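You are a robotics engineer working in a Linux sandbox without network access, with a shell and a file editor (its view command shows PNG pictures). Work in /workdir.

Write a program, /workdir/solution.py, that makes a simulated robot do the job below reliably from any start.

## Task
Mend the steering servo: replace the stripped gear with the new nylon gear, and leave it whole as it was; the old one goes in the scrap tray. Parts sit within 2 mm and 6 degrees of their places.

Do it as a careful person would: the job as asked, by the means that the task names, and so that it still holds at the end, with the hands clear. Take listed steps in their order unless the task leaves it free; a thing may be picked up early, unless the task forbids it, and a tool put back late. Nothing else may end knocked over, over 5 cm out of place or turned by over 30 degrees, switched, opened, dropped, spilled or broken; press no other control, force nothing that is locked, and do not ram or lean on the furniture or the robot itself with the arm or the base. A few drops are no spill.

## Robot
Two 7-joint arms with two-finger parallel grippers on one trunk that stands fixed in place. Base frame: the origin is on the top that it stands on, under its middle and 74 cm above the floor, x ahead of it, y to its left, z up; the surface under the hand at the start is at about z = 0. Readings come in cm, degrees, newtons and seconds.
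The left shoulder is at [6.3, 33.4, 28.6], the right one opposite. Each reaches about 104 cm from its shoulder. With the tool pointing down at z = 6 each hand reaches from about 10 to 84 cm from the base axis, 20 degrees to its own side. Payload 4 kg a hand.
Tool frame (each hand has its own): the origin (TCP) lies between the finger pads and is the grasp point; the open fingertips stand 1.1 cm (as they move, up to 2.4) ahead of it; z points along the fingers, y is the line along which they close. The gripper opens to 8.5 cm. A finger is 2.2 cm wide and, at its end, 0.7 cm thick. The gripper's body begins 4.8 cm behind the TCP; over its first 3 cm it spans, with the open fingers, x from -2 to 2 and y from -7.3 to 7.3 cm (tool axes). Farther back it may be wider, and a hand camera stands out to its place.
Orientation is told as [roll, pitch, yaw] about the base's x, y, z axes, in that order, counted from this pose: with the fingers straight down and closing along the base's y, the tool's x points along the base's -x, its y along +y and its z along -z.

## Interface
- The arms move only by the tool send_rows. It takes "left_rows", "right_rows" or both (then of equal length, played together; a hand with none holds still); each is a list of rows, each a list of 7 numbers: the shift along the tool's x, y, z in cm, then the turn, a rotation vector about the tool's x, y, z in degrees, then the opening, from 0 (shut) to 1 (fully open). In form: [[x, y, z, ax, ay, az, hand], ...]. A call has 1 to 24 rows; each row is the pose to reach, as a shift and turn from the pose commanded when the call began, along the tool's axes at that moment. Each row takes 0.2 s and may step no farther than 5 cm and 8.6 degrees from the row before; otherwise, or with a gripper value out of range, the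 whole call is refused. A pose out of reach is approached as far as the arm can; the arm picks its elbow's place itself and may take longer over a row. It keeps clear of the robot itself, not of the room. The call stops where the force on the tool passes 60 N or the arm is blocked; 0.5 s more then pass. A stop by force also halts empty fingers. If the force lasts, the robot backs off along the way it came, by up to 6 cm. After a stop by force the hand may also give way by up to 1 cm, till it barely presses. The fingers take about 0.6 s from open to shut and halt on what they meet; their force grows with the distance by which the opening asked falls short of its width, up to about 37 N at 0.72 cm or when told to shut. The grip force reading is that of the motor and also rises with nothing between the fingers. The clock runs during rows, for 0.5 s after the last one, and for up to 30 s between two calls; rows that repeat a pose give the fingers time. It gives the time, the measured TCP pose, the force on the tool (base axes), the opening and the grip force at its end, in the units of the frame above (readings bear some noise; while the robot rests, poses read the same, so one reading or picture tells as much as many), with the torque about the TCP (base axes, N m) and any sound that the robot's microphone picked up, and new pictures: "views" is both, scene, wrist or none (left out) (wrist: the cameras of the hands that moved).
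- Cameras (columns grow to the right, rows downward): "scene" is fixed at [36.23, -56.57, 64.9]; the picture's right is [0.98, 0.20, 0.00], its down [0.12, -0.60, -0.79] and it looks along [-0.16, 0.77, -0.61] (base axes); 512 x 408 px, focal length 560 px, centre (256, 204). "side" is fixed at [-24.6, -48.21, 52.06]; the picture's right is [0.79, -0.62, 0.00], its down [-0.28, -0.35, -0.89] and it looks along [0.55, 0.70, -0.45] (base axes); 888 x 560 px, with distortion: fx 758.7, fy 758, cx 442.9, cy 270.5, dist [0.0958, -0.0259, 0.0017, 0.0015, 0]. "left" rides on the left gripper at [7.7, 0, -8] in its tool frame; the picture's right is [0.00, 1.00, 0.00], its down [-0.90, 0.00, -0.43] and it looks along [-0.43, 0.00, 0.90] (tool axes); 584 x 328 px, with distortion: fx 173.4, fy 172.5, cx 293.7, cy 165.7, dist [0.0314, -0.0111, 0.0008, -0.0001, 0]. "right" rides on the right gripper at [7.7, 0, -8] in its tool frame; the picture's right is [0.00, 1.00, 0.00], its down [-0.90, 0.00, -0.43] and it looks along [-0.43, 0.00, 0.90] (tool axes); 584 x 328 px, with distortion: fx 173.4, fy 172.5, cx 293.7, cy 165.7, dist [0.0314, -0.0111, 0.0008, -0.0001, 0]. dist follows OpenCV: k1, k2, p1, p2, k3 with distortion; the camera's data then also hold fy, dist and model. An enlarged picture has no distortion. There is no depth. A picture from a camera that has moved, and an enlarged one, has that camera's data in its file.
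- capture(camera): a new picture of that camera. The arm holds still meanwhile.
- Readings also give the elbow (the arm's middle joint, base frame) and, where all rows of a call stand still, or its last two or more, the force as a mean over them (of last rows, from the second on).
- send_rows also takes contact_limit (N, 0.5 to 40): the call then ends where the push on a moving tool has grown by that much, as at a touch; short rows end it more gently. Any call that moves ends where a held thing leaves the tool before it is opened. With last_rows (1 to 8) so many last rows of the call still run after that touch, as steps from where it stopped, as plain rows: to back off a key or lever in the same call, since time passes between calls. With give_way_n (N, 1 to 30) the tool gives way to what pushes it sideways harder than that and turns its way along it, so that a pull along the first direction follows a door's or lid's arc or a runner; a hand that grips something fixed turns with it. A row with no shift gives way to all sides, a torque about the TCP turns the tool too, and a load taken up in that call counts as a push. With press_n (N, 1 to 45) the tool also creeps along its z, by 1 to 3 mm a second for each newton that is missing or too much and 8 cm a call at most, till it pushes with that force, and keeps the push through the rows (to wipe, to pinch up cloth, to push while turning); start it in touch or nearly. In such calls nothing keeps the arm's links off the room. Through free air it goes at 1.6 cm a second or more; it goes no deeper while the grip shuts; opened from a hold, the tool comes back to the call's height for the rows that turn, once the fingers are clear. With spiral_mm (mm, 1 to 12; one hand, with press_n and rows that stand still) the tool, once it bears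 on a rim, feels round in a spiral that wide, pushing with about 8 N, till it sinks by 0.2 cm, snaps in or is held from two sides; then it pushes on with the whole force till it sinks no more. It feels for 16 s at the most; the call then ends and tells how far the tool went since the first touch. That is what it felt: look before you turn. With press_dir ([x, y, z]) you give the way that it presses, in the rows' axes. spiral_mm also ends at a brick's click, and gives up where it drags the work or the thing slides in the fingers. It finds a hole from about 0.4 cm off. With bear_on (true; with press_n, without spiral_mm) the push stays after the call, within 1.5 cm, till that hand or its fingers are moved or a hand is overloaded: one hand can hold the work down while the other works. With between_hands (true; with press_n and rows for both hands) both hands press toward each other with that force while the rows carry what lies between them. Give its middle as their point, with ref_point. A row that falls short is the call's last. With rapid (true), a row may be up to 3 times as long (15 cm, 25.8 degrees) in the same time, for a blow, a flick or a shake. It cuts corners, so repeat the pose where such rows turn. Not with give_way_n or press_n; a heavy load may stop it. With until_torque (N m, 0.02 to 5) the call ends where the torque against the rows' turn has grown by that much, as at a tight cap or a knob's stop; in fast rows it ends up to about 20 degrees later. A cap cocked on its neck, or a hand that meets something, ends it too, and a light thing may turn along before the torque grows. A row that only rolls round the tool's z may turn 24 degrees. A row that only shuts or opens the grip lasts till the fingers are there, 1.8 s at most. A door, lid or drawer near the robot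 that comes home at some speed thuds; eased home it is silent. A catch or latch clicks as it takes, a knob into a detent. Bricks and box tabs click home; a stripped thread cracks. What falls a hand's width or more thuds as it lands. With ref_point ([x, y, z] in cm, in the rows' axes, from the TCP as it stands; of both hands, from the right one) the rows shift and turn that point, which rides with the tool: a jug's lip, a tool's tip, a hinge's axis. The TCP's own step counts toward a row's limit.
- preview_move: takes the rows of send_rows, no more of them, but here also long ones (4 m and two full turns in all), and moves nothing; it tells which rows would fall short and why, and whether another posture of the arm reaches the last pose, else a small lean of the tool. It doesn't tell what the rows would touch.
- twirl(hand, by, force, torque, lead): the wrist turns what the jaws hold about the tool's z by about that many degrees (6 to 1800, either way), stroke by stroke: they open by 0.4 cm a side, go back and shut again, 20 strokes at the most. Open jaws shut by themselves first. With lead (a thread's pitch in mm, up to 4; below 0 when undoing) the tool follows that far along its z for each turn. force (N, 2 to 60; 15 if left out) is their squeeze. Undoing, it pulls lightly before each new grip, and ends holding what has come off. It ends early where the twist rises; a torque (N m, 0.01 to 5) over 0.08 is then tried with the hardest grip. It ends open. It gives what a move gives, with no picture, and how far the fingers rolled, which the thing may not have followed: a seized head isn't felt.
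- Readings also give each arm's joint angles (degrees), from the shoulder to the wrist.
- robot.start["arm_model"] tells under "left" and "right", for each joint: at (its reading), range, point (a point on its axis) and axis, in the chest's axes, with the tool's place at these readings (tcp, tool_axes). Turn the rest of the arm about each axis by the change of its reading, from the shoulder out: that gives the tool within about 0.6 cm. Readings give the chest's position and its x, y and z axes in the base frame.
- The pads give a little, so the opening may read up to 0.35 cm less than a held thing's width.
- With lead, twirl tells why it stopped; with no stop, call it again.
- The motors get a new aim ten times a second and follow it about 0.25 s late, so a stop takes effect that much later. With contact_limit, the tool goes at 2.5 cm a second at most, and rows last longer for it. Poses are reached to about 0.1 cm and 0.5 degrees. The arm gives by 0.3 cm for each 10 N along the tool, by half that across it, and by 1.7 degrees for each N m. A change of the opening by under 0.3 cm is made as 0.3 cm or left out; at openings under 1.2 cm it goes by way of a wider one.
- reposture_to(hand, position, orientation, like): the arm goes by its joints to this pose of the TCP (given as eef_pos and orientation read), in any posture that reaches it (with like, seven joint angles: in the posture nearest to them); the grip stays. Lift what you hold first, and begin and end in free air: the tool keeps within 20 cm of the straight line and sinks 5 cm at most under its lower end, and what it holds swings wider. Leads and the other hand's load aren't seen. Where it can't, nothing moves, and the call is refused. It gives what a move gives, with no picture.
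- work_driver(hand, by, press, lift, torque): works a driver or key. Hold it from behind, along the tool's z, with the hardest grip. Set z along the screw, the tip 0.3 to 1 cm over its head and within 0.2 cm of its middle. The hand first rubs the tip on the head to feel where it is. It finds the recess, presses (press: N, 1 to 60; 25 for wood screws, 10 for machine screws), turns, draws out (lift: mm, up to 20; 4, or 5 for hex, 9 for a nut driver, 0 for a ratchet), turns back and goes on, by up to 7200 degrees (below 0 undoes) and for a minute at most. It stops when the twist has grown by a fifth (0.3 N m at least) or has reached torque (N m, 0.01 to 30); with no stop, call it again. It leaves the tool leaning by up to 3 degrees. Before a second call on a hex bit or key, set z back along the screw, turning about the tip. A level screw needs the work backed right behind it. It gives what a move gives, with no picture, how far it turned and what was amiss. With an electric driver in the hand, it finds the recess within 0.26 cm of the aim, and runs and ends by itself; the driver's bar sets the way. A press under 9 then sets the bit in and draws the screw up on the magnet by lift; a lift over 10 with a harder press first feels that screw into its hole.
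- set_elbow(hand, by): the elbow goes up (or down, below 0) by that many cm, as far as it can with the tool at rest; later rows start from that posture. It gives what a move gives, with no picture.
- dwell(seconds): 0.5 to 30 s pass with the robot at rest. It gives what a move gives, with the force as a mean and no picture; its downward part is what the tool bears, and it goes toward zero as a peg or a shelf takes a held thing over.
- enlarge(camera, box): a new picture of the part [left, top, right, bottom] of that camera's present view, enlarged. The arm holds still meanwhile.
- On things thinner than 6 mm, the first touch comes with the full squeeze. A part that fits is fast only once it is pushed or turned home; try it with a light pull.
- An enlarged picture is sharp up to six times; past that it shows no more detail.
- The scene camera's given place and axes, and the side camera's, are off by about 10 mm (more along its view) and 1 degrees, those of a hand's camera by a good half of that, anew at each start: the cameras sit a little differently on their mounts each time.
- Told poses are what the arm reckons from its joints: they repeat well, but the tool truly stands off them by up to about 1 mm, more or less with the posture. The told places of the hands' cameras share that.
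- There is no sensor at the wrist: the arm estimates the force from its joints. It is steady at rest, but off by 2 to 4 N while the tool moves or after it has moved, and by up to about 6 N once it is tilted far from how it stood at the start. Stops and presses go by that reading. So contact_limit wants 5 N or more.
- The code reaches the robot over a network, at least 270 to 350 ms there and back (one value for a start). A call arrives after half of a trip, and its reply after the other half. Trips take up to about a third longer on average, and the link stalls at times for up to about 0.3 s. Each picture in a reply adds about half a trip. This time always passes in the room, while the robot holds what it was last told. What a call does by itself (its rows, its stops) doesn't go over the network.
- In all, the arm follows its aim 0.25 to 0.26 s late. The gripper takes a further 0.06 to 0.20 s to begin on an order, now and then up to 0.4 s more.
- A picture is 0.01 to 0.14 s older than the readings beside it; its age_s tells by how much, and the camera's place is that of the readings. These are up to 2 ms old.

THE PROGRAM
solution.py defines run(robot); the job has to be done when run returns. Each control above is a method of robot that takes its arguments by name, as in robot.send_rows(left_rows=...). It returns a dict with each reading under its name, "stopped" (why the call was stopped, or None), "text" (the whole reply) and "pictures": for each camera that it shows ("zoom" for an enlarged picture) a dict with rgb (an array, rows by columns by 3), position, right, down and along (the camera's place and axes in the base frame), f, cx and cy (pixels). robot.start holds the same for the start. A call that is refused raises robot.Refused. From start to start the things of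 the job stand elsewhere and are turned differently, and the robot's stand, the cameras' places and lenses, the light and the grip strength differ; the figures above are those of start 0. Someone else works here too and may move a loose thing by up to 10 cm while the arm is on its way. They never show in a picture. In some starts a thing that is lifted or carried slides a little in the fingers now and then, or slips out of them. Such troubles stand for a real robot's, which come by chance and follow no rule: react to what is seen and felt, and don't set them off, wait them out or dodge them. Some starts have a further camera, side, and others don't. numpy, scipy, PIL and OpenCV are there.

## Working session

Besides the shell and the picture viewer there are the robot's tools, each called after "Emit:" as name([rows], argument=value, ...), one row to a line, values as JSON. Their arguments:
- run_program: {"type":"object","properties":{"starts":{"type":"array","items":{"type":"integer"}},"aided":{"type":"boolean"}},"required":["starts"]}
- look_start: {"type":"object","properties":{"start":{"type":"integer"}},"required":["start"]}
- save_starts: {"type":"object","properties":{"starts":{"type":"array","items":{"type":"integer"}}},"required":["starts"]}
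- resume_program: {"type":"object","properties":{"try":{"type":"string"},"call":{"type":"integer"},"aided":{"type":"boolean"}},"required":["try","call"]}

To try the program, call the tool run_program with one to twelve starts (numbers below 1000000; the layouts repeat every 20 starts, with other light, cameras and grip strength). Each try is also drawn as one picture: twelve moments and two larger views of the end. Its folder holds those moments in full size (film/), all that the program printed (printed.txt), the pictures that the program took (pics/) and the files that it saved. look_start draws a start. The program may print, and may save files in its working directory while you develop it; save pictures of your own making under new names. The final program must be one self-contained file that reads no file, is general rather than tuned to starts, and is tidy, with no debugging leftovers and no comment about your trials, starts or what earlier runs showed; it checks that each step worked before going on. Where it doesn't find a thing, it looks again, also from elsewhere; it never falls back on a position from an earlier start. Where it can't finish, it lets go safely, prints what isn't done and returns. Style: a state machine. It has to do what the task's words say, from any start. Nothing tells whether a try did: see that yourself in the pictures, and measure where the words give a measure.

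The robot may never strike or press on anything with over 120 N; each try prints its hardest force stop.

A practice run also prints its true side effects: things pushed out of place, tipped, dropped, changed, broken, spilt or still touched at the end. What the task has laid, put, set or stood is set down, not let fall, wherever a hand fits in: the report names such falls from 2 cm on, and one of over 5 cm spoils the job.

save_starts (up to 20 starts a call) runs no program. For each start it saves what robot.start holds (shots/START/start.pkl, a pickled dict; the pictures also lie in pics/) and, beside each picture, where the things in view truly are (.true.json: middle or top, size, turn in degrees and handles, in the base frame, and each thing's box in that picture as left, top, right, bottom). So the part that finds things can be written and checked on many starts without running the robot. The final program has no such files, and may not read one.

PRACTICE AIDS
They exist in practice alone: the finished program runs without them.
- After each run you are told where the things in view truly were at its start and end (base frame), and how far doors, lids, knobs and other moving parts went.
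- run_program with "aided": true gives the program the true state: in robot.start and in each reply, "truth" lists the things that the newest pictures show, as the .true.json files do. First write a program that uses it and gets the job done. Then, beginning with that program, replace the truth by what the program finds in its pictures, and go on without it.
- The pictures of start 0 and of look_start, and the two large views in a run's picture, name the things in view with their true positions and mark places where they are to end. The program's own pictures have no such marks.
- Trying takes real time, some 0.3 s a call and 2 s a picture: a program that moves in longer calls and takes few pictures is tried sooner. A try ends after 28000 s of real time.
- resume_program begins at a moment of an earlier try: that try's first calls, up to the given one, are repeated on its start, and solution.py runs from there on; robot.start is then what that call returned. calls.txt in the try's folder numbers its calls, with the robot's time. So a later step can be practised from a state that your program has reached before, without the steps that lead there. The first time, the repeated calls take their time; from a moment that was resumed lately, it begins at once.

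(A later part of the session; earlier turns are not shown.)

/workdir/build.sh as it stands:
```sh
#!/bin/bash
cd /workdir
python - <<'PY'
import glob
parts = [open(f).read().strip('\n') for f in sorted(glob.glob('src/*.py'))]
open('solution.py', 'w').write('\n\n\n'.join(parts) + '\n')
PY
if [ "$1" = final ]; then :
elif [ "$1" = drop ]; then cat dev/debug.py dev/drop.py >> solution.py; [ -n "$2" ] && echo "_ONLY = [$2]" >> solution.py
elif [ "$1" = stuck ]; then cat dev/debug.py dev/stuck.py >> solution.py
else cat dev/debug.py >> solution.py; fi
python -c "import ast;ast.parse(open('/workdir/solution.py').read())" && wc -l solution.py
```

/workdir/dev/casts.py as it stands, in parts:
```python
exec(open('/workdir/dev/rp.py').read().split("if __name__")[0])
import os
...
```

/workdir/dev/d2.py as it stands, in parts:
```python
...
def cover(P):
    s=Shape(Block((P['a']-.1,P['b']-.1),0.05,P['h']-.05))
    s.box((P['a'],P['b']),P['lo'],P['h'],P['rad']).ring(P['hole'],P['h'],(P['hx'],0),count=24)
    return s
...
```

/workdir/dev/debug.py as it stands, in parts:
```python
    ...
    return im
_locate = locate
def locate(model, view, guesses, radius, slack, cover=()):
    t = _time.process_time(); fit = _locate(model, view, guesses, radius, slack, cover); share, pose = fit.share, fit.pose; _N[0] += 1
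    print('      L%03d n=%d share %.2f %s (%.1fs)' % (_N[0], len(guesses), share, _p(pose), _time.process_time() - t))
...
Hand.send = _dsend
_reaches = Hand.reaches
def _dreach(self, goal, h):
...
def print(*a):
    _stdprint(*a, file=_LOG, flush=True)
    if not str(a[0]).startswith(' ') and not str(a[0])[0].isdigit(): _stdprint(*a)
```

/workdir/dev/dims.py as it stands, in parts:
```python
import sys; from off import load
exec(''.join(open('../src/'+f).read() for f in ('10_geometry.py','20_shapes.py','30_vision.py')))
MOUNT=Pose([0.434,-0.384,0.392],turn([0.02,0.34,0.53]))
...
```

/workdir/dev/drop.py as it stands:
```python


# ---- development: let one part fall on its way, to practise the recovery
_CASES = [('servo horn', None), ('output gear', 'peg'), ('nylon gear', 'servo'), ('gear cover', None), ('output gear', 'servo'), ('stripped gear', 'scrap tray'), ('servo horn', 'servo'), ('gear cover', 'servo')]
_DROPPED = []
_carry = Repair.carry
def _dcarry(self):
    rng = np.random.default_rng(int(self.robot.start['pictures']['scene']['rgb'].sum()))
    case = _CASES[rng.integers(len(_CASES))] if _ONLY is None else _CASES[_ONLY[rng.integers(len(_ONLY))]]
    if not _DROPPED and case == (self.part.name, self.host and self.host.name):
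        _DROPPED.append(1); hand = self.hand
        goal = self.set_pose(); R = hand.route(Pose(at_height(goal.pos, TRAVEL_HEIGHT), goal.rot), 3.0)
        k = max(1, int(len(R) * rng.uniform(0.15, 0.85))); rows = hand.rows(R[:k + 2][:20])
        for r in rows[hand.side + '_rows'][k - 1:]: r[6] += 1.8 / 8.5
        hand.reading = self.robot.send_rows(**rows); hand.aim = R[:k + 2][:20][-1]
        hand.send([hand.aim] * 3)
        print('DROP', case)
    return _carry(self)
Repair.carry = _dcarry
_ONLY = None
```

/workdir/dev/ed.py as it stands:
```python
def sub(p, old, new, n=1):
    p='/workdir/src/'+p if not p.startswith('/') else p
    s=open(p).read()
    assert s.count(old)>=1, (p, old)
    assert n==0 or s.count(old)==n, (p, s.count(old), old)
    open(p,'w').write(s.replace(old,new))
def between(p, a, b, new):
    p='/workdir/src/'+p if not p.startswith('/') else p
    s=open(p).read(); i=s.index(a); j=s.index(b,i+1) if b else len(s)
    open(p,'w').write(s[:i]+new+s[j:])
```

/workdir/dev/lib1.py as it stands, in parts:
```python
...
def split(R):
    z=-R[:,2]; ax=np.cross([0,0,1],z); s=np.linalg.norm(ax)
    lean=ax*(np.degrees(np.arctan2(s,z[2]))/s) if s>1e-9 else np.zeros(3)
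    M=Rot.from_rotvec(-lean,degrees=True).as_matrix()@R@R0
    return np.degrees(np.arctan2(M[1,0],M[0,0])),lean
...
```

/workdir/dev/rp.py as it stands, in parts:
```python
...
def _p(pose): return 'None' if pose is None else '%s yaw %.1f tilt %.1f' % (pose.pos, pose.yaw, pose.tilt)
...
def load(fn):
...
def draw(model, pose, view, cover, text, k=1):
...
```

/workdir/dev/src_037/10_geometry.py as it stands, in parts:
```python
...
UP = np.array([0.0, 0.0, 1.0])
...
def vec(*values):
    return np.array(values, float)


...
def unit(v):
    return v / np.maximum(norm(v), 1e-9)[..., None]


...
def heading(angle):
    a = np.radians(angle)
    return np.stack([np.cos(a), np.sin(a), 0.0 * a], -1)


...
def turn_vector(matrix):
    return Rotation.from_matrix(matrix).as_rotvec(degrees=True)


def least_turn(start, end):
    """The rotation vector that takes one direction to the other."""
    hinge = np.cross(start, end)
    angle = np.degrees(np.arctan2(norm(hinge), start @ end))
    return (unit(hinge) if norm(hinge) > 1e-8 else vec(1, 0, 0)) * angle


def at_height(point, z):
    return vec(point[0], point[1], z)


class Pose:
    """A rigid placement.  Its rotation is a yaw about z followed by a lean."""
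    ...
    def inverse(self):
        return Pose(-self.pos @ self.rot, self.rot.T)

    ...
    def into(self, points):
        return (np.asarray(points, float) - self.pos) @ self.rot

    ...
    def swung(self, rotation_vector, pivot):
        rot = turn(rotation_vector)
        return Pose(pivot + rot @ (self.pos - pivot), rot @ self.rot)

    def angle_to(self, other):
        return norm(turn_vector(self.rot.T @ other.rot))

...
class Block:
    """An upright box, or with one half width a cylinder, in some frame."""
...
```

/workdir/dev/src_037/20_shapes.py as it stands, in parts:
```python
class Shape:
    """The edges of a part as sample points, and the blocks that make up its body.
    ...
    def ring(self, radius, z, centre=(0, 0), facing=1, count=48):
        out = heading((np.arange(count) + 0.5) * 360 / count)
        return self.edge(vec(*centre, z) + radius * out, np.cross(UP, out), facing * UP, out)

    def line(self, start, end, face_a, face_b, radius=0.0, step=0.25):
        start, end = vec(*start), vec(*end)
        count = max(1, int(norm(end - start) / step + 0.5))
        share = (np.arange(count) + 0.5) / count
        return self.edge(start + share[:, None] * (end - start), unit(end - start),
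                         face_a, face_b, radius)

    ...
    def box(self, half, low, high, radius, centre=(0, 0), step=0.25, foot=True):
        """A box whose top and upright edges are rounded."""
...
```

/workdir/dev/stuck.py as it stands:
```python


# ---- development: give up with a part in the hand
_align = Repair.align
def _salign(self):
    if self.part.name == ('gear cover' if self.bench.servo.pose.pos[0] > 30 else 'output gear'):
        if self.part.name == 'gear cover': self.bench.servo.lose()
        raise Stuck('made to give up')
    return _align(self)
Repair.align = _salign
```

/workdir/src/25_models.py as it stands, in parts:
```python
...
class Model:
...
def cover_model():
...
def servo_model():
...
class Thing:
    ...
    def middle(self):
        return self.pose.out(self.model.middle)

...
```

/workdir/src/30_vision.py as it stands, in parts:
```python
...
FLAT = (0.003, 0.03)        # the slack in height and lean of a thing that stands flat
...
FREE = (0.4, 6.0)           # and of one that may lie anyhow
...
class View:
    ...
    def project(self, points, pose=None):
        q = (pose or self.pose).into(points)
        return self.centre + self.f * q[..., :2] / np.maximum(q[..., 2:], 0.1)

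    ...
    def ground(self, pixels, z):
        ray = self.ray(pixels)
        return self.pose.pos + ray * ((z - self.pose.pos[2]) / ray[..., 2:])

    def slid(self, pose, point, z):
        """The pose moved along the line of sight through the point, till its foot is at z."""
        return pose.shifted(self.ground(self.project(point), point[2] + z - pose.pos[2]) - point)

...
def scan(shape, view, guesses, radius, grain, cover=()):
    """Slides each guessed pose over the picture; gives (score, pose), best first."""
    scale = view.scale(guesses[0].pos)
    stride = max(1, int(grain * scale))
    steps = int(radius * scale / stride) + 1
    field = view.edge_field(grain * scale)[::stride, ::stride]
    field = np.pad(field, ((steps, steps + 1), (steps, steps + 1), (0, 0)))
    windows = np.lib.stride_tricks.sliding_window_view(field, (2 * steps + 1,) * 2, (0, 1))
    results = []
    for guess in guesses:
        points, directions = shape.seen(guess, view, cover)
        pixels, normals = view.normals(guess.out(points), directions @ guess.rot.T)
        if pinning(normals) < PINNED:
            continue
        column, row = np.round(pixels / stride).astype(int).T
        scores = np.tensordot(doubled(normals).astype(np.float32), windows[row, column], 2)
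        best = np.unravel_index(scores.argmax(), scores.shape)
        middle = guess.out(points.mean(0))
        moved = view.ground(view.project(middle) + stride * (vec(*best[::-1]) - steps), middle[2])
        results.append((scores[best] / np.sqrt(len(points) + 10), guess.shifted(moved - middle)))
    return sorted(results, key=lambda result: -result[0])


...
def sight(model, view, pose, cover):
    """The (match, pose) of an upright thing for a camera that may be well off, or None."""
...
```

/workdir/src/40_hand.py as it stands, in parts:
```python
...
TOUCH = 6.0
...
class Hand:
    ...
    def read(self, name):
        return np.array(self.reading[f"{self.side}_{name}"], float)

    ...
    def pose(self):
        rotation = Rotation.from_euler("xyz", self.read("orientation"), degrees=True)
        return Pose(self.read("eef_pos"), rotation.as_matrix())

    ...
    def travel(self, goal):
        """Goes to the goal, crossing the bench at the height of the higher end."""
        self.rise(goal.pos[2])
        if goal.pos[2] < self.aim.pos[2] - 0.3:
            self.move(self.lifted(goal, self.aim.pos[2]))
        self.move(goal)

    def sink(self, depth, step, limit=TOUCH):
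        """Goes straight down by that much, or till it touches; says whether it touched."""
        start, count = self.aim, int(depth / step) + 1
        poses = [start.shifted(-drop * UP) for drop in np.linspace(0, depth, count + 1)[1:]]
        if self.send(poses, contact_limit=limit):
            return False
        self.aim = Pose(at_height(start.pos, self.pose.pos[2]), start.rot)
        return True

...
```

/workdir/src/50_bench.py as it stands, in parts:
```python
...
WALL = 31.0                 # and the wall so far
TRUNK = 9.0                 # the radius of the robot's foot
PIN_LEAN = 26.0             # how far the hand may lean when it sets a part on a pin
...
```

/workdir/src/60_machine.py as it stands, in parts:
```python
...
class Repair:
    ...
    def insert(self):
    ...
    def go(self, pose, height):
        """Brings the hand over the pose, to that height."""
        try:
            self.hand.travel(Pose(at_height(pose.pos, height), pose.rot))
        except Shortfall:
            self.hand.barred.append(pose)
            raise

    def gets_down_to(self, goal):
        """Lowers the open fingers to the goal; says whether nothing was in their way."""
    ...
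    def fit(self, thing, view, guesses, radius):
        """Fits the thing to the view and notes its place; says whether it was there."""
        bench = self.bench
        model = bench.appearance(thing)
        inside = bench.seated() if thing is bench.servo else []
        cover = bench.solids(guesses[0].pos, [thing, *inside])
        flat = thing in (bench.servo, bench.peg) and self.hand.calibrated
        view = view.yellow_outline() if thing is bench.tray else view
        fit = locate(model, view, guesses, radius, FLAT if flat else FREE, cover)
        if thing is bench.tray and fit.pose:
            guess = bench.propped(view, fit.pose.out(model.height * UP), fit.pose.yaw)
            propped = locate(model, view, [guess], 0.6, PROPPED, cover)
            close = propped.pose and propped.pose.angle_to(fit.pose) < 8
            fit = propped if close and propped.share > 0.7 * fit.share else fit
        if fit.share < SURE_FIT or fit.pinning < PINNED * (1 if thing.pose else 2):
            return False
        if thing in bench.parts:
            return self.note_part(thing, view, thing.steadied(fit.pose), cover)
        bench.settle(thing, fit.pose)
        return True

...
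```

View /tmp/m.png

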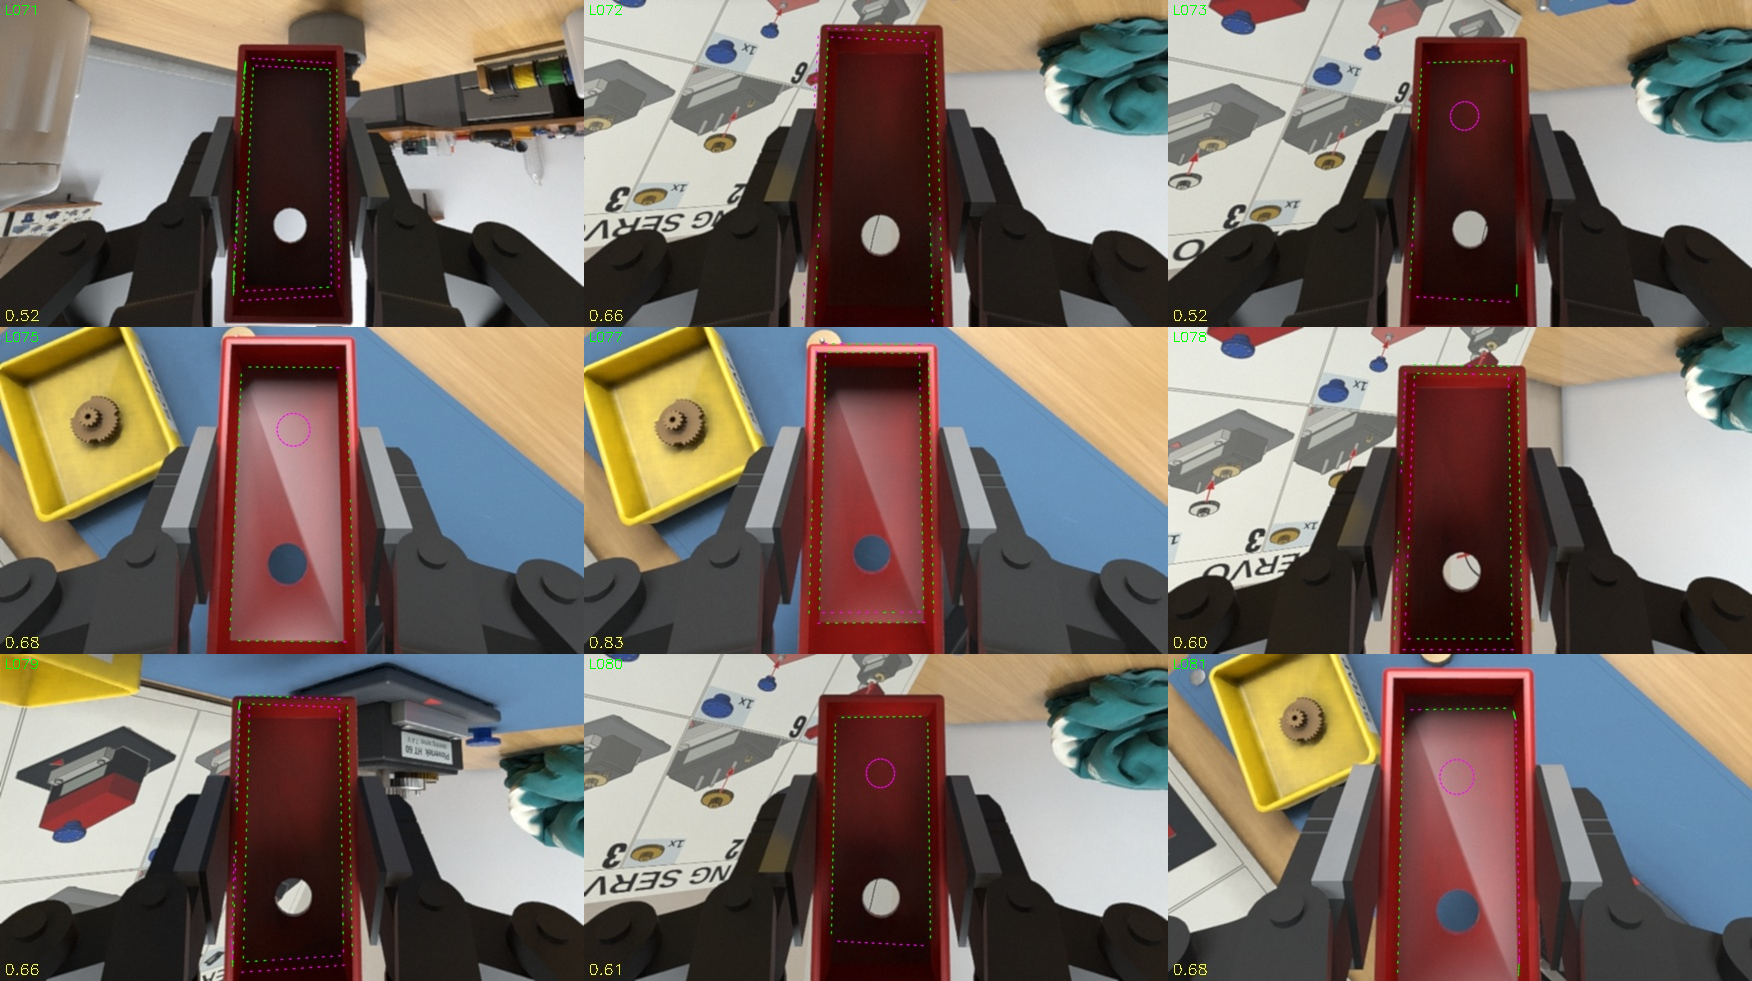

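```bash
cd /workdir && cp -r src dev/src_040 && cat > /tmp/t1.py <<'E'
import sys; sys.path.insert(0,'/workdir/dev')
from rp import *
def cm(zf, hx=3.72, hy=1.46):
    top = 2.47
    def edges(shape):
        shape.box((4.01, 1.752), 0.07, top, 0.16).ring(0.52, top, (1.9, 0), count=24)
        hollow = vec(3.72, 1.46, 0)
        for angle in range(0, 360, 90):
            out, along = heading(angle), heading(angle + 90.0)
            shape.line(hollow * (out - along), hollow * (out + along), -UP, -UP)
        return shape
    plain = edges(Shape(Block((3.92, 1.66), 0.02, top - 0.06)))
    shell = edges(Shape(Block((3.92,1.66), zf+0.04, top-0.06)))
    hollow = vec(hx,hy,0)
    for angle in range(0, 360, 90):
        out, along = heading(angle), heading(angle + 90.0)
        wall = np.abs(0.08*out + (hollow+0.2)*along)
        shell.blocks.append(Block(wall[:2], 0.02, top-0.06, ((hollow+0.12)*out)[:2]))
        shell.line(hollow * (out - along)+zf*UP, hollow * (out + along)+zf*UP, -UP, -UP)
    shell.ring(0.52, zf, (1.9,0), facing=-1, count=24)
    return Model(plain, shell, shell, (168, 55, 52), 360.0, (0, 90, 180))
ims=[]
for n in (29,69,70,77):
    d=load('/workdir/runs/040_start155/L%03d.pkl'%n)
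    for zf in (2.0,2.1,2.2,2.25,2.3):
        m=cm(zf)
        f=locate(m,d['view'],[d['result']],0.6,FREE,d['cover'])
        print(n,zf,'%.2f'%f.share,f.fitting,f.visible,_p(f.pose) if 0 else f.pose.pos, f.pose.tilt)
        if zf==2.2: ims.append(draw(m,f.pose,d['view'],d['cover'],'%d'%n,1.5))
cv2.imwrite('/tmp/m.png',np.vstack([np.hstack(ims[:2]),np.hstack(ims[2:])])[...,::-1])
E
python /tmp/t1.py
```

```text
29 2.0 0.86 261 295 [29.05 12.41  3.6 ] 176.73420339998157
29 2.1 0.88 269 297 [29.09 12.51  3.61] 179.54869034386306
29 2.2 0.88 270 297 [29.08 12.5   3.57] 179.7049052682104
29 2.25 0.84 257 297 [29.08 12.5   3.56] 179.46188913374183
29 2.3 0.81 250 297 [29.08 12.5   3.56] 179.43371683629246
69 2.0 0.76 221 280 [29.1  12.46  3.68] 178.8138886417105
69 2.1 0.74 216 280 [29.11 12.46  3.66] 179.17400191898105
69 2.2 0.73 212 280 [29.1  12.48  3.73] 179.18490621512066
69 2.25 0.69 200 280 [29.11 12.5   3.78] 179.1793865243225
69 2.3 0.69 199 280 [29.11 12.51  3.83] 179.12333721974034
70 2.0 0.76 220 280 [29.12 12.43  3.69] 178.38558714904948
70 2.1 0.76 219 280 [29.12 12.44  3.66] 179.1963787125409
70 2.2 0.72 210 280 [29.12 12.44  3.69] 179.32025151864488
70 2.25 0.70 202 280 [29.12 12.49  3.78] 179.4658309834542
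70 2.3 0.67 193 280 [29.13 12.51  3.83] 179.11250255131736
77 2.0 0.60 171 277 [33.14  4.44 11.43] 170.44728947121945
77 2.1 0.59 169 277 [33.17  4.44 11.43] 170.2175895834407
77 2.2 0.61 174 277 [33.16  4.44 11.43] 170.165024904564
77 2.25 0.61 176 277 [33.13  4.44 11.44] 170.27783849999517
77 2.3 0.61 176 277 [33.15  4.44 11.43] 170.16404960414627
```

View /tmp/m.png

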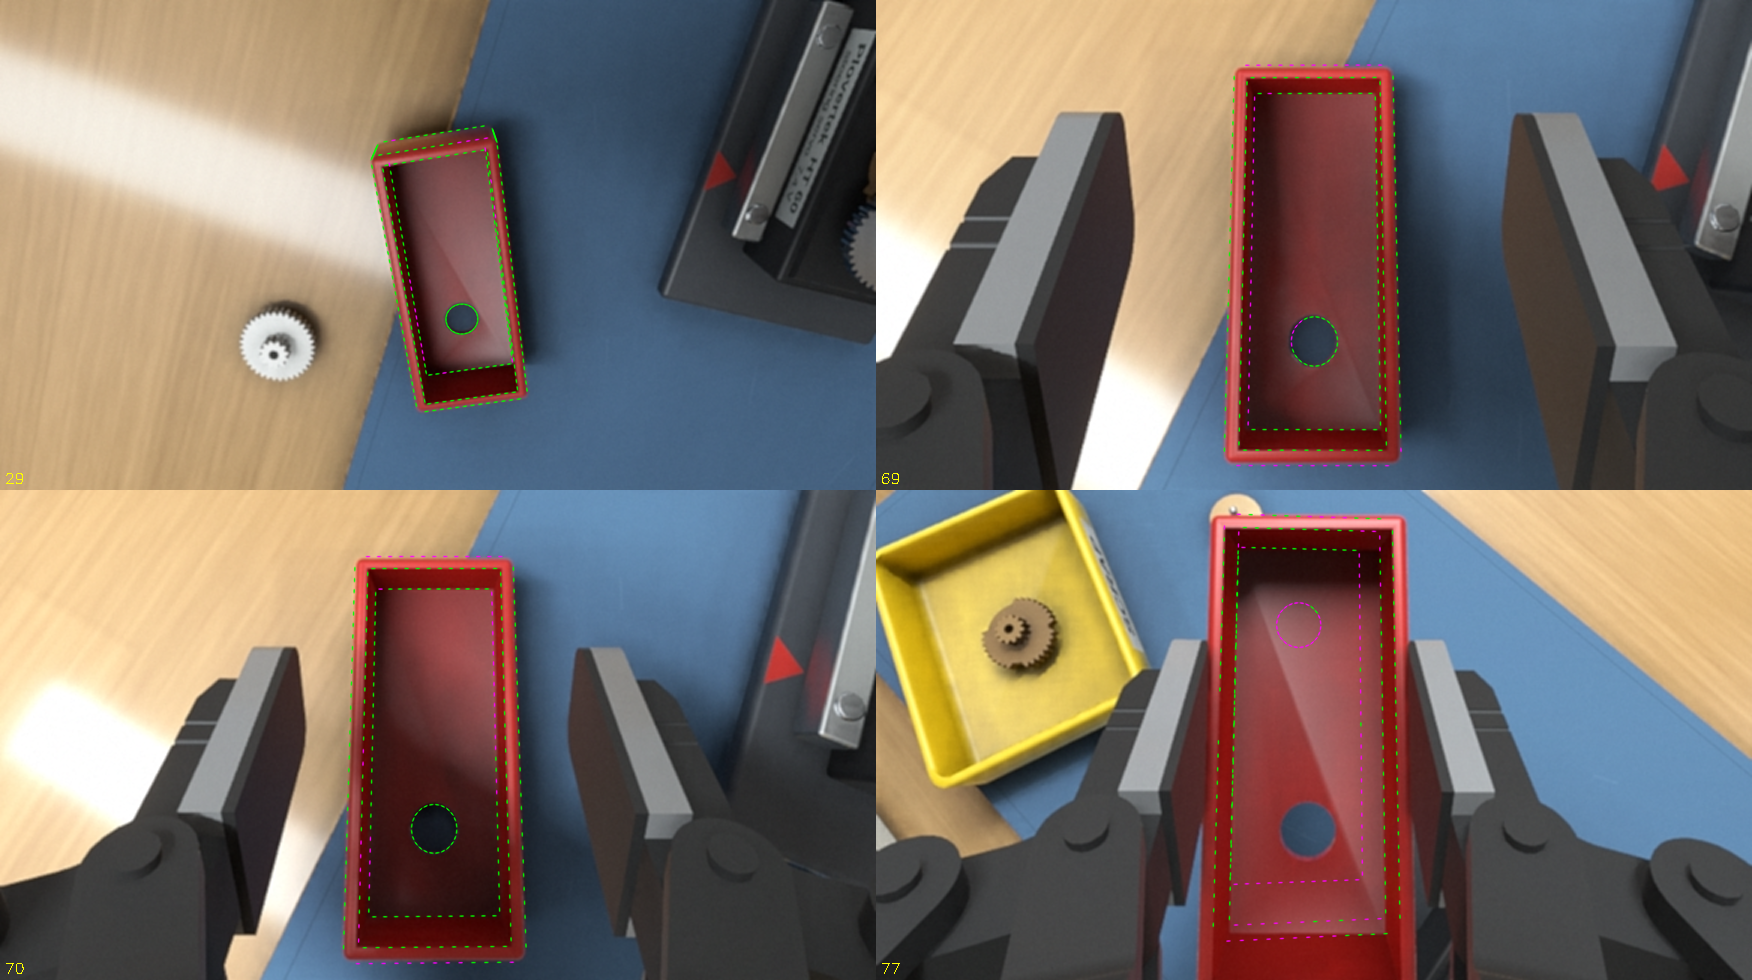

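```bash
cd /workdir && python - <<'E'
import sys; sys.path.insert(0,'/workdir/dev')
from ed import *
between('25_models.py','def cover_model():','def servo_model():','''def cover_model():
    ceiling, top, hollow, hole = 2.1, 2.47, vec(3.72, 1.46, 0), (1.9, 0)
    shell = Shape(Block((3.92, 1.66), ceiling + 0.04, top - 0.06))
    shell.box((4.01, 1.752), 0.07, top, 0.16).ring(0.52, top, hole, count=24)
    solid = Shape(Block((3.92, 1.66), 0.02, top - 0.06))
    solid.samples = shell.samples
    shell.ring(0.52, ceiling, hole, facing=-1, count=24)
    for angle in range(0, 360, 90):
        out, along = heading(angle), heading(angle + 90.0)
        wall = np.abs(0.08 * out + (hollow + 0.2) * along)
        shell.blocks.append(Block(wall[:2], 0.02, top - 0.06, ((hollow + 0.12) * out)[:2]))
        for level in (0 * UP, ceiling * UP):
            shell.line(hollow * (out - along) + level, hollow * (out + along) + level, -UP, -UP)
    return Model(solid, shell, shell, (168, 55, 52), 360.0, (0, 90, 180))


''')
E
cat > /tmp/t2.py <<'E'
import sys; sys.path.insert(0,'/workdir/dev')
from rp import *
d0=load('/workdir/runs/040_start155/L071.pkl')
rel=d0['view'].cover[0][0].inverse()@d0['guesses'][0]
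print(_p(rel) if 0 else (rel.pos, rel.lean))
ims=[]
for n in range(71,83):
    d=load('/workdir/runs/040_start155/L%03d.pkl'%n)
    H=d['view'].cover[0][0]
    t=time.time()
    f=locate(d['model'],d['view'],[H@rel],0.6,FREE,d['cover'])
    r=H.inverse()@f.pose
    print(n,'%.2f'%f.share,f.fitting,f.visible,r.pos,turn_vector(rel.rot.T@r.rot),'%.1fs'%(time.time()-t))
    ims.append(draw(d['model'],f.pose,d['view'],d['cover'],'%d'%n,1))
cv2.imwrite('/tmp/m.png',np.vstack([np.hstack(ims[k:k+3]) for k in range(0,12,3)])[...,::-1])
E
python /tmp/t2.py
```

```text
(array([-0.24,  0.03, -0.53]), array([ -0.68, 138.17,   0.  ]))
71 0.63 165 250 [-0.3  -0.04 -0.34] [ 0.68 -2.23  0.82] 6.5s
72 0.56 137 233 [-0.19 -0.13 -0.55] [ 1.41 -0.55  0.76] 6.1s
73 0.15 20 125 [-4.04  0.09  3.81] [-1.1   0.72 -1.32] 0.3s
74 0.57 138 231 [-0.38 -0.04 -0.58] [0.04 4.4  1.08] 7.2s
75 0.58 134 220 [-0.38  0.   -0.61] [0.2  4.54 1.1 ] 7.3s
76 0.57 139 232 [-0.17 -0.07 -0.39] [-0.14 -1.04  0.62] 7.4s
77 0.63 156 238 [ 0.02 -0.05 -0.74] [-0.15 -4.93  0.4 ] 7.3s
78 0.66 81 112 [ 3.49  0.1  -5.36] [ -0.29 172.93  -1.29] 4.6s
79 0.25 43 160 [-2.92  0.58  2.37] [-11.29  12.    -5.13] 2.4s
80 0.52 125 230 [ 0.11  0.22 -1.  ] [-6.5  -3.57  0.36] 4.7s
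81 0.64 136 204 [ 0.29 -0.04 -0.67] [   9.8    -0.5  -179.47] 7.1s
82 0.74 160 206 [ 0.04 -0.01 -0.72] [-0.19 -5.44  0.38] 5.0s
```

View /tmp/m.png

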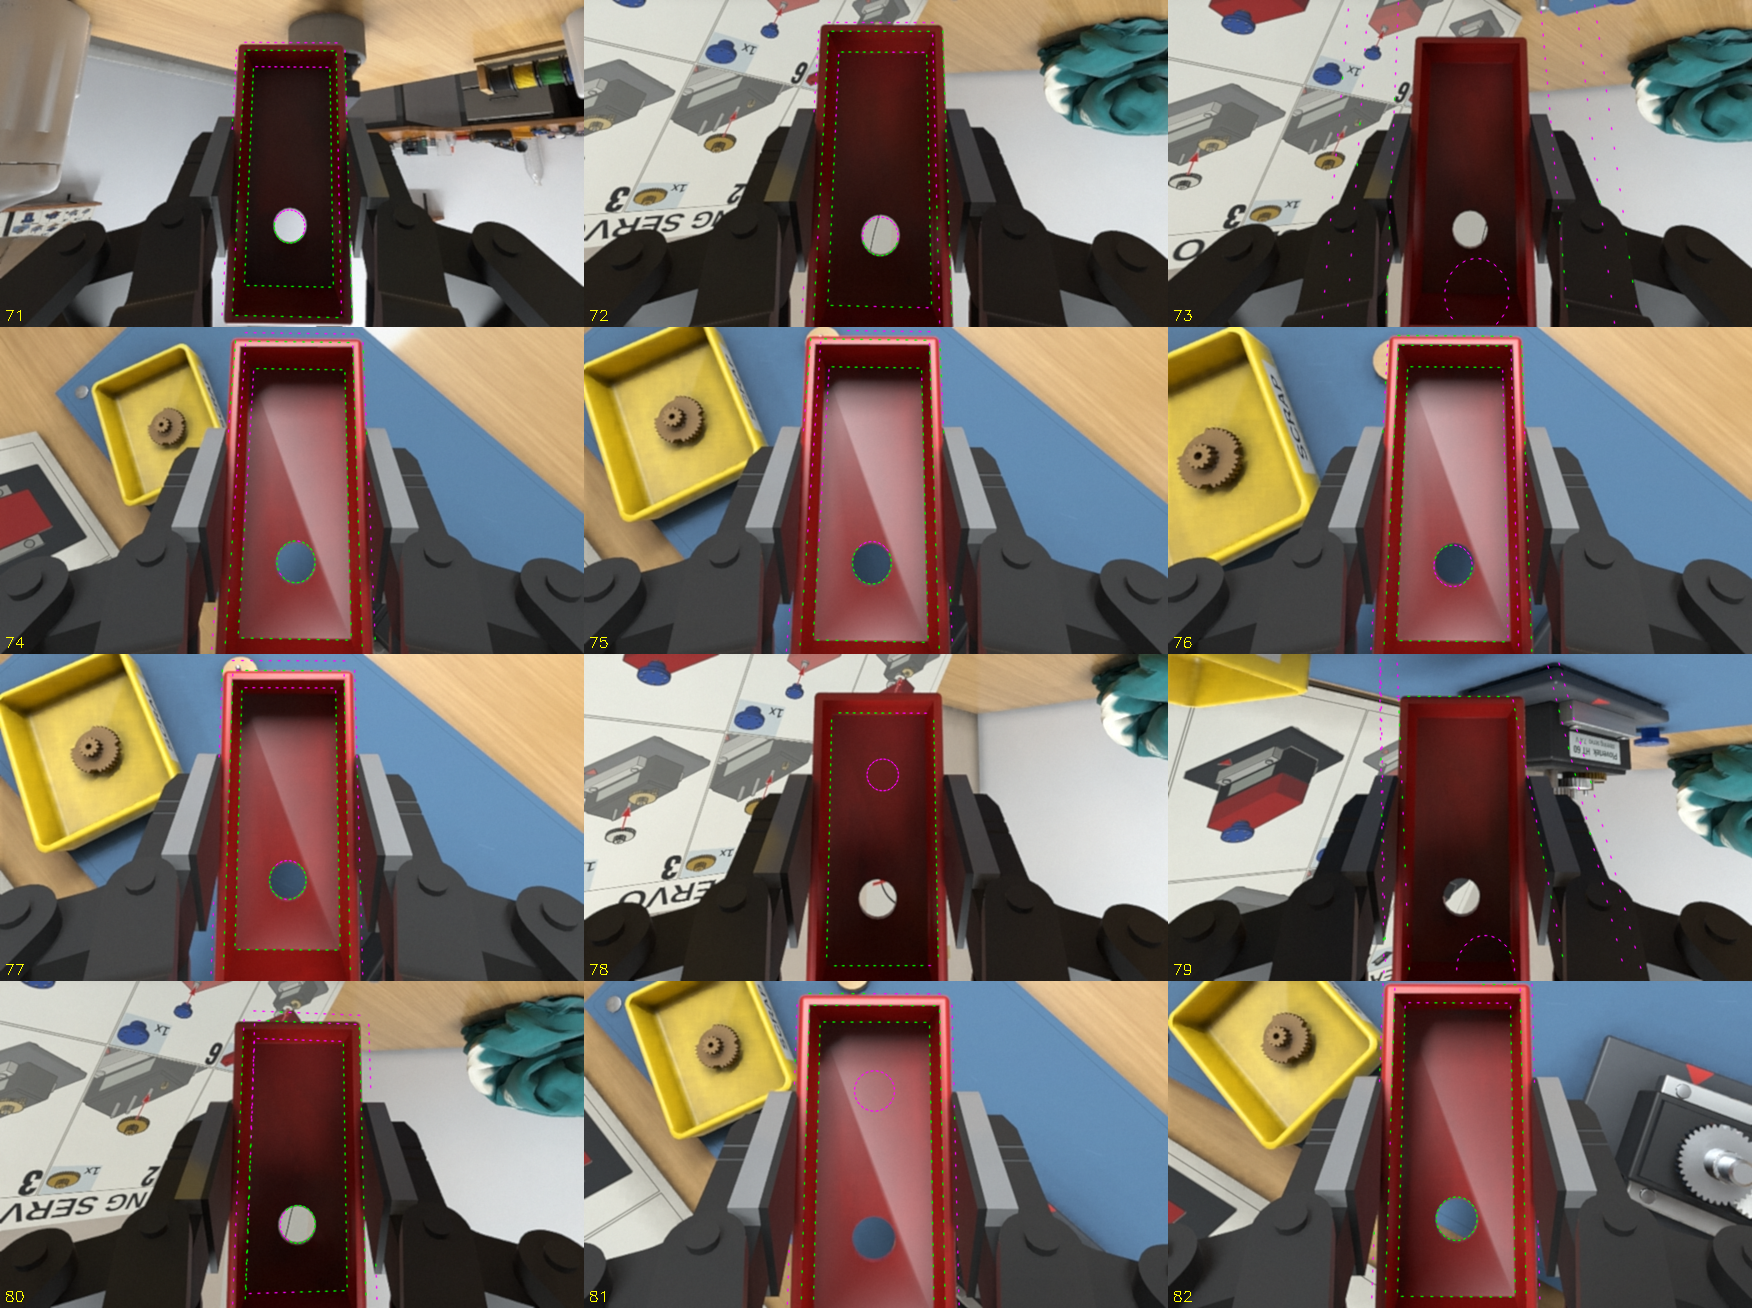

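```bash
cd /workdir && python - <<'E'
import sys; sys.path.insert(0,'/workdir/dev')
from ed import *
sub('30_vision.py','''    def slid(self, pose, point, z):''','''    def beside(self, point, shift):
        """The point moved by so many pixels: on the level, or square to a flat line of sight."""
        ray, way = self.ray(self.project(point) + shift), point - self.pose.pos
        normal = UP if abs(unit(way)[2]) > 0.5 else way
        return self.pose.pos + ray * (way @ normal) / (ray @ normal)

    def slid(self, pose, point, z):''')
sub('30_vision.py','''        moved = view.ground(view.project(middle) + stride * (vec(*best[::-1]) - steps), middle[2])
''','''        moved = view.beside(middle, stride * (vec(*best[::-1]) - steps))
''')
sub('60_machine.py','''        fit = locate(model, view, guesses, radius, FLAT if flat else FREE, cover)
''','''        find = best_fit if thing.host is self.hand else locate
        fit = find(model, view, guesses, radius, FLAT if flat else FREE, cover)
''')
sub('40_hand.py','''    def sink(self, depth, step, limit=TOUCH):''','''    def raise_elbow(self):
        self.reading = self.robot.set_elbow(hand=self.side, by=12)

    def sink(self, depth, step, limit=TOUCH):''')
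sub('50_bench.py','''TRUNK = 9.0 ''','''ELBOW_ROOM = 11.0           # an elbow that swings nearer to the wall than this is raised
TRUNK = 9.0 ''')
sub('60_machine.py','''        try:
            self.hand.travel(Pose(at_height(pose.pos, height), pose.rot))
        except Shortfall:
            self.hand.barred.append(pose)
            raise
''','''        self.spare_elbow()
        try:
            self.hand.travel(Pose(at_height(pose.pos, height), pose.rot))
        except Shortfall:
            self.hand.barred.append(pose)
            raise
        self.spare_elbow()

    def spare_elbow(self):
        if self.bench.board.into(self.hand.read("elbow"))[1] > WALL - ELBOW_ROOM:
            self.hand.raise_elbow()
''')
s=open('/workdir/dev/debug.py').read()
s=s.replace('''_locate = locate
def locate(model, view, guesses, radius, slack, cover=()):
    t = _time.process_time(); fit = _locate(model, view, guesses, radius, slack, cover);''','''_locate = locate; _best = best_fit; _IN = [0]
def best_fit(*a): return _best(*a) if _IN[0] else locate(*a, _f=_best)
def locate(model, view, guesses, radius, slack, cover=(), _f=_locate):
    t = _time.process_time(); _IN[0] = 1; fit = _f(model, view, guesses, radius, slack, cover); _IN[0] = 0;''')
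s=s.replace('''_reaches = Hand.reaches''','''_raise = Hand.raise_elbow
def _draise(self):
    b = _J[0].bench.board; e = self.read('elbow'); p = self.pose; t = self.reading['t']; _raise(self)
    print('      RAISE', e, 'y %.1f' % b.into(e)[1], '->', self.read('elbow'), 'y %.1f' % b.into(self.read('elbow'))[1], 'tool', self.pose.pos - p.pos, '%.2f' % p.angle_to(self.pose), 'dt %.1f' % (self.reading['t'] - t), [l for l in self.reading['text'].split('\\n') if not l.startswith(('t:', 'left_', 'right_', 'chest'))])
Hand.raise_elbow = _draise
_reaches = Hand.reaches''')
open('/workdir/dev/debug.py','w').write(s)
E
sed -i 's/f=locate(d\[.model.\],d\[.view.\],\[H@rel\]/f=best_fit(d["model"],d["view"],[H@rel]/' /tmp/t2.py; python /tmp/t2.py; cat dev/regress.py; ./build.sh drop 5,3
```

```text
(array([-0.24,  0.03, -0.53]), array([ -0.68, 138.17,   0.  ]))
71 0.62 155 241 [-0.33  0.02 -0.38] [-0.75  0.1   0.5 ] 2.8s
72 0.61 150 236 [-0.43 -0.09 -0.47] [0.04 0.01 0.54] 2.3s
73 0.66 164 239 [-0.22  0.23 -0.43] [-6.86 -1.27  0.4 ] 1.2s
74 0.57 138 231 [-0.38 -0.04 -0.58] [0.04 4.4  1.08] 2.3s
75 0.58 134 220 [-0.38  0.   -0.61] [0.2  4.54 1.1 ] 2.3s
76 0.57 139 232 [-0.17 -0.07 -0.39] [-0.14 -1.04  0.62] 2.3s
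77 0.63 156 238 [ 0.02 -0.05 -0.74] [-0.15 -4.93  0.4 ] 2.3s
78 0.63 146 222 [ 0.04 -0.02 -0.86] [-0.29 -6.07  0.32] 2.2s
79 0.62 152 234 [ 0.07 -0.05 -0.86] [-0.33 -5.96  0.19] 2.1s
80 0.61 142 223 [ 0.31 -0.03 -0.81] [-0.52 -8.62  0.05] 2.2s
81 0.55 117 204 [ 0.27 -0.24 -0.45] [  5.2  -13.77   1.62] 2.3s
82 0.74 160 206 [ 0.04 -0.01 -0.72] [-0.19 -5.44  0.38] 0.1s
import os; os.environ['OMP_NUM_THREADS']='1'; os.environ['OPENBLAS_NUM_THREADS']='1'
exec(open('/workdir/dev/rp.py').read().split("if __name__")[0])
cv2.setNumThreads(1)
from multiprocessing import Pool
def one(fn):
    d=load(fn)
    if d['name'] in ('scrap tray','peg'): return None
    f=locate(d['model'],d['view'],d['guesses'],d['radius'],d['slack'],d['cover']); r=d['result']
    m=d['thing'].model.middle
    dd=9 if f.pose is None or r is None else norm(f.pose.out(m)-r.out(m)); da=99 if dd==9 else np.degrees(np.arccos(min(1,f.pose.axis@r.axis)))
    return dict(fn=fn,name=d['name'],held=d['held']==d['name'],n=len(d['guesses']),was=d['share'],now=f.share,dd=dd,da=da,p=_p(f.pose),q=_p(r))
files=[f for p in sys.argv[1:] for f in sorted(glob.glob('/workdir/runs/%s*/L*.pkl'%p))]
R=[r for r in Pool(os.cpu_count()).map(one,files,8) if r]
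json.dump(R,open('/tmp/regress.json','w'))
for key in sorted({(r['name'],r['held']) for r in R}):
    S=[r for r in R if (r['name'],r['held'])==key and r['was']>0.42]
    if S: print(key,len(S),'was %.2f now %.2f min %.2f'%(np.mean([r['was'] for r in S]),np.mean([r['now'] for r in S]),min(r['now'] for r in S)),'dd50 %.3f dd95 %.3f'%tuple(np.percentile([r['dd'] for r in S],[50,95])))
for r in R:
    if (r['was']>0.42)!=(r['now']>0.42) or r['was']>0.42 and (r['dd']>0.25 or r['da']>3): print(r['fn'][14:-4],r['name'],'H'*r['held'],r['n'],'%.2f -> %.2f'%(r['was'],r['now']),'dd %.2f da %.1f'%(r['dd'],r['da']),r['p'])
2132 solution.py
```

```bash
cd /workdir && cat > /tmp/t3.py <<'E'
import os; os.environ['OMP_NUM_THREADS']='1'; os.environ['OPENBLAS_NUM_THREADS']='1'
import sys; sys.path.insert(0,'/workdir/dev')
from rp import *
d0=load('/workdir/runs/040_start155/L071.pkl')
rel=d0['view'].cover[0][0].inverse()@d0['guesses'][0]
ims=[]
for n in (69,70,74,77):
    d=load('/workdir/runs/040_start155/L%03d.pkl'%n)
    v=d['view']
    if n<71:
        g=d['result']; g=g.swung(least_turn(g.axis,-UP),g.pos); g=v.slid(g,g.pos,3.57)
    else: g=v.cover[0][0]@rel
    ims.append(draw(d['model'],g,v,d['cover'],'%d'%n,3)[:,550:1200])
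cv2.imwrite('/tmp/m.png',np.hstack(ims[:3])[...,::-1])
E
python /tmp/t3.py
```

```text
(no output)
```

View /tmp/m.png

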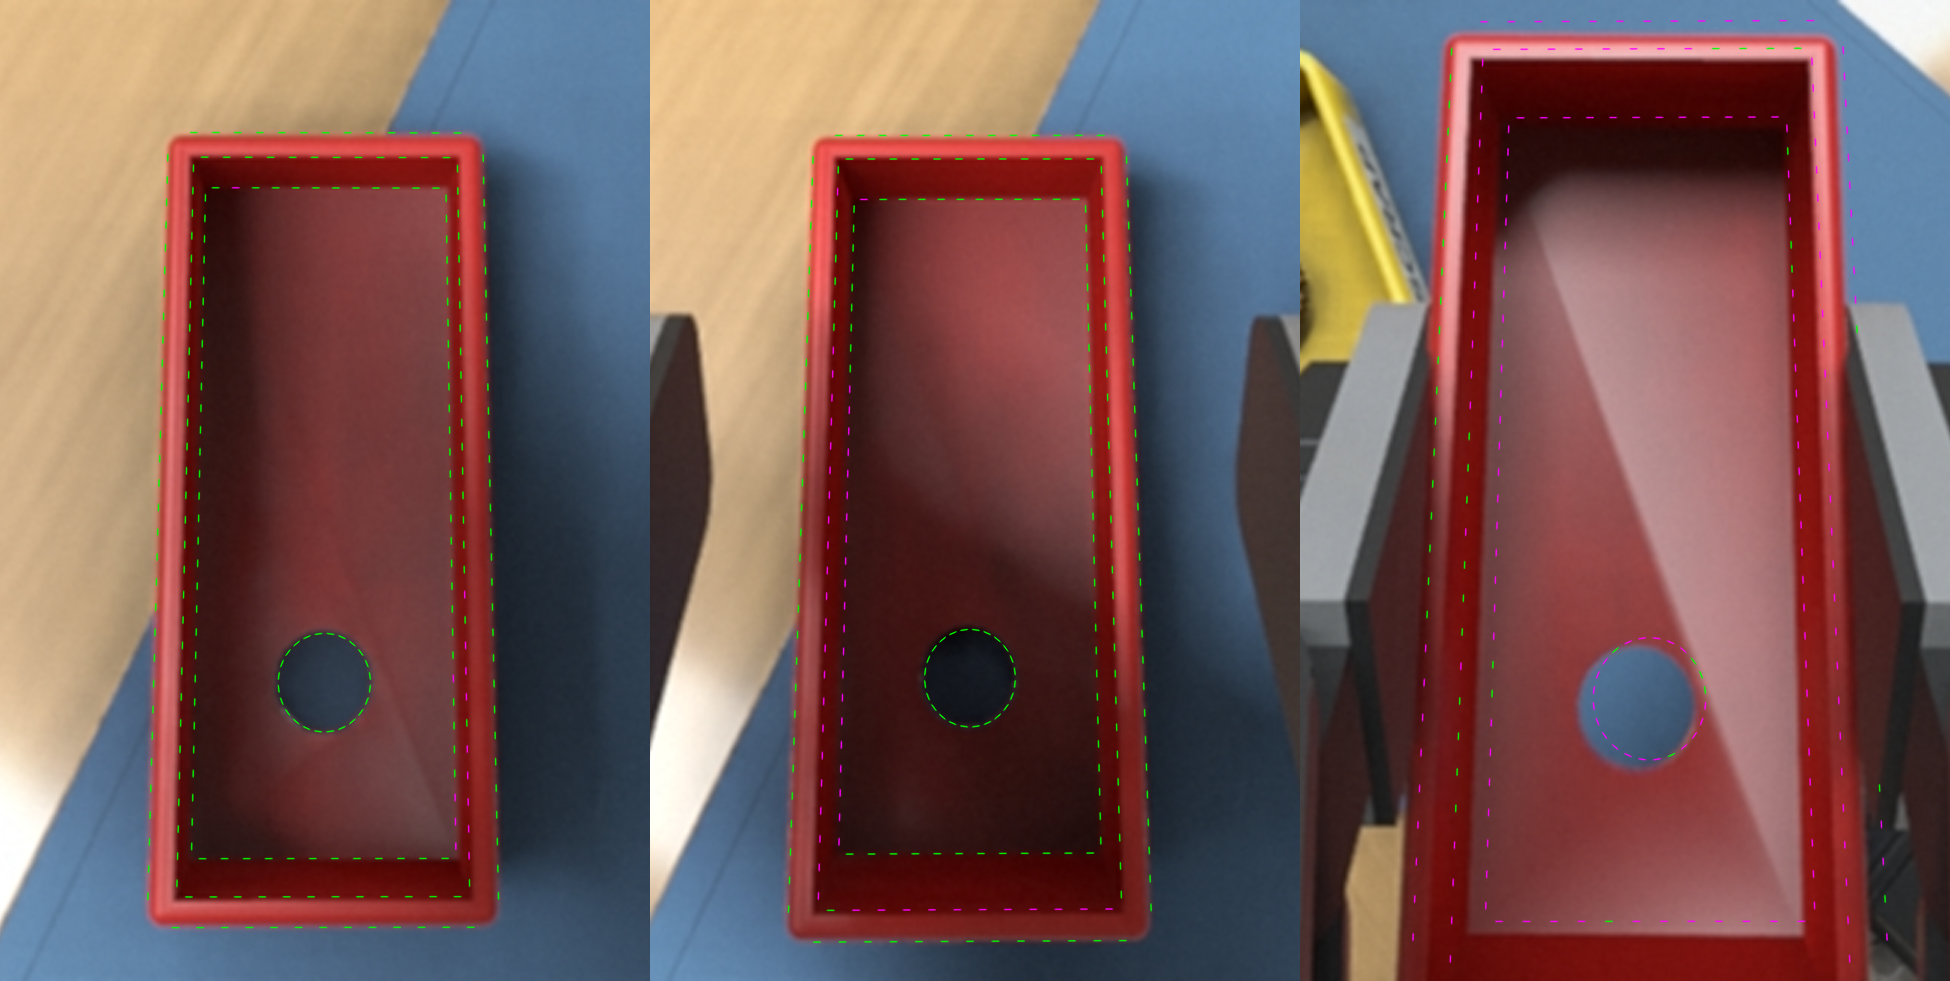

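```bash
cd /workdir && python - <<'E'
import sys; sys.path.insert(0,'/workdir/dev')
from ed import *
sub('25_models.py','2.1, 2.47, vec(3.72, 1.46, 0)','2.2, 2.47, vec(3.75, 1.495, 0)')
sub('25_models.py','''        wall = np.abs(0.08 * out + (hollow + 0.2) * along)
        shell.blocks.append(Block(wall[:2], 0.02, top - 0.06, ((hollow + 0.12) * out)[:2]))''','''        wall = np.abs(0.07 * out + (hollow + 0.17) * along)
        shell.blocks.append(Block(wall[:2], 0.02, top - 0.06, ((hollow + 0.1) * out)[:2]))''')
E
python /tmp/t2.py; python dev/rp.py runs/040_start155/L0{29,69,70}.pkl; time python dev/regress.py 031_start13 040_start14 2>&1 | tail -40
```

```text
(array([-0.24,  0.03, -0.53]), array([ -0.68, 138.17,   0.  ]))
71 0.83 211 243 [-0.2  -0.02 -0.44] [ 0.18 -1.44  0.66] 0.1s
72 0.69 167 233 [-0.14 -0.09 -0.58] [ 0.01 -0.93  0.58] 0.1s
73 0.68 170 240 [-0.15 -0.05 -0.53] [ 0.04 -0.25  0.54] 0.1s
74 0.85 205 232 [-0.14 -0.07 -0.43] [ 0.22 -0.48  0.51] 0.1s
75 0.82 193 224 [-0.13 -0.03 -0.46] [ 0.43 -0.4   0.51] 0.1s
76 0.84 204 232 [-0.17 -0.05 -0.44] [ 0.24 -0.31  0.47] 0.1s
77 0.55 135 234 [ 0.3  -0.09 -0.53] [  0.32 -10.32  -0.12] 2.4s
78 0.74 170 220 [ 0.4  -0.02 -0.96] [-0.33 -7.61  0.29] 1.3s
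79 0.51 121 228 [-0.09 -0.18 -0.17] [  0.36 -13.57  -0.51] 2.4s
80 0.71 170 228 [ 0.4   0.22 -0.97] [-6.66 -6.75 -0.17] 1.3s
81 0.50 105 201 [-0.12  0.06 -0.46] [-0.99 -0.87 -0.39] 2.4s
82 0.56 124 211 [-0.04  0.1  -0.06] [ -4.7  -14.79  -1.23] 2.4s
/040_start155/L029.pkl gear cover n 720 was 0.89 [29.08 12.5   3.56] yaw -122.0 tilt 179.5 | now 0.76 [29.12 12.58  3.5 ] yaw 61.1 tilt 177.1 2.7s
/040_start155/L069.pkl gear cover n 1 was 0.77 [29.11 12.48  3.67] yaw 131.7 tilt 178.9 | now 0.95 [29.1  12.46  3.53] yaw 72.0 tilt 179.6 2.1s
/040_start155/L070.pkl gear cover n 1 was 0.72 [29.13 12.46  3.67] yaw -27.8 tilt 178.9 | now 0.94 [29.12 12.44  3.57] yaw 94.8 tilt 179.5 2.1s
('gear cover', False) 32 was 0.86 now 0.86 min 0.77 dd50 0.000 dd95 0.000
('gear cover', True) 29 was 0.81 now 0.81 min 0.72 dd50 0.000 dd95 0.000
('nylon gear', False) 29 was 0.80 now 0.80 min 0.67 dd50 0.000 dd95 0.000
('nylon gear', True) 18 was 0.72 now 0.72 min 0.56 dd50 0.000 dd95 0.000
('output gear', False) 30 was 0.80 now 0.80 min 0.47 dd50 0.000 dd95 0.000
('output gear', True) 30 was 0.73 now 0.73 min 0.66 dd50 0.000 dd95 0.001
('servo', False) 156 was 0.70 now 0.70 min 0.44 dd50 0.000 dd95 0.000
('servo horn', False) 33 was 0.89 now 0.89 min 0.67 dd50 0.000 dd95 0.000
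('servo horn', True) 23 was 0.87 now 0.87 min 0.82 dd50 0.000 dd95 0.000
('stripped gear', False) 34 was 0.64 now 0.64 min 0.43 dd50 0.000 dd95 0.000
('stripped gear', True) 16 was 0.68 now 0.68 min 0.64 dd50 0.000 dd95 0.000
real	1m45.503s
user	3m24.032s
sys	0m3.445s
```

```bash
cd /workdir && ./build.sh drop && awk 'length>100' src/*.py
```

```text
2131 solution.py
```

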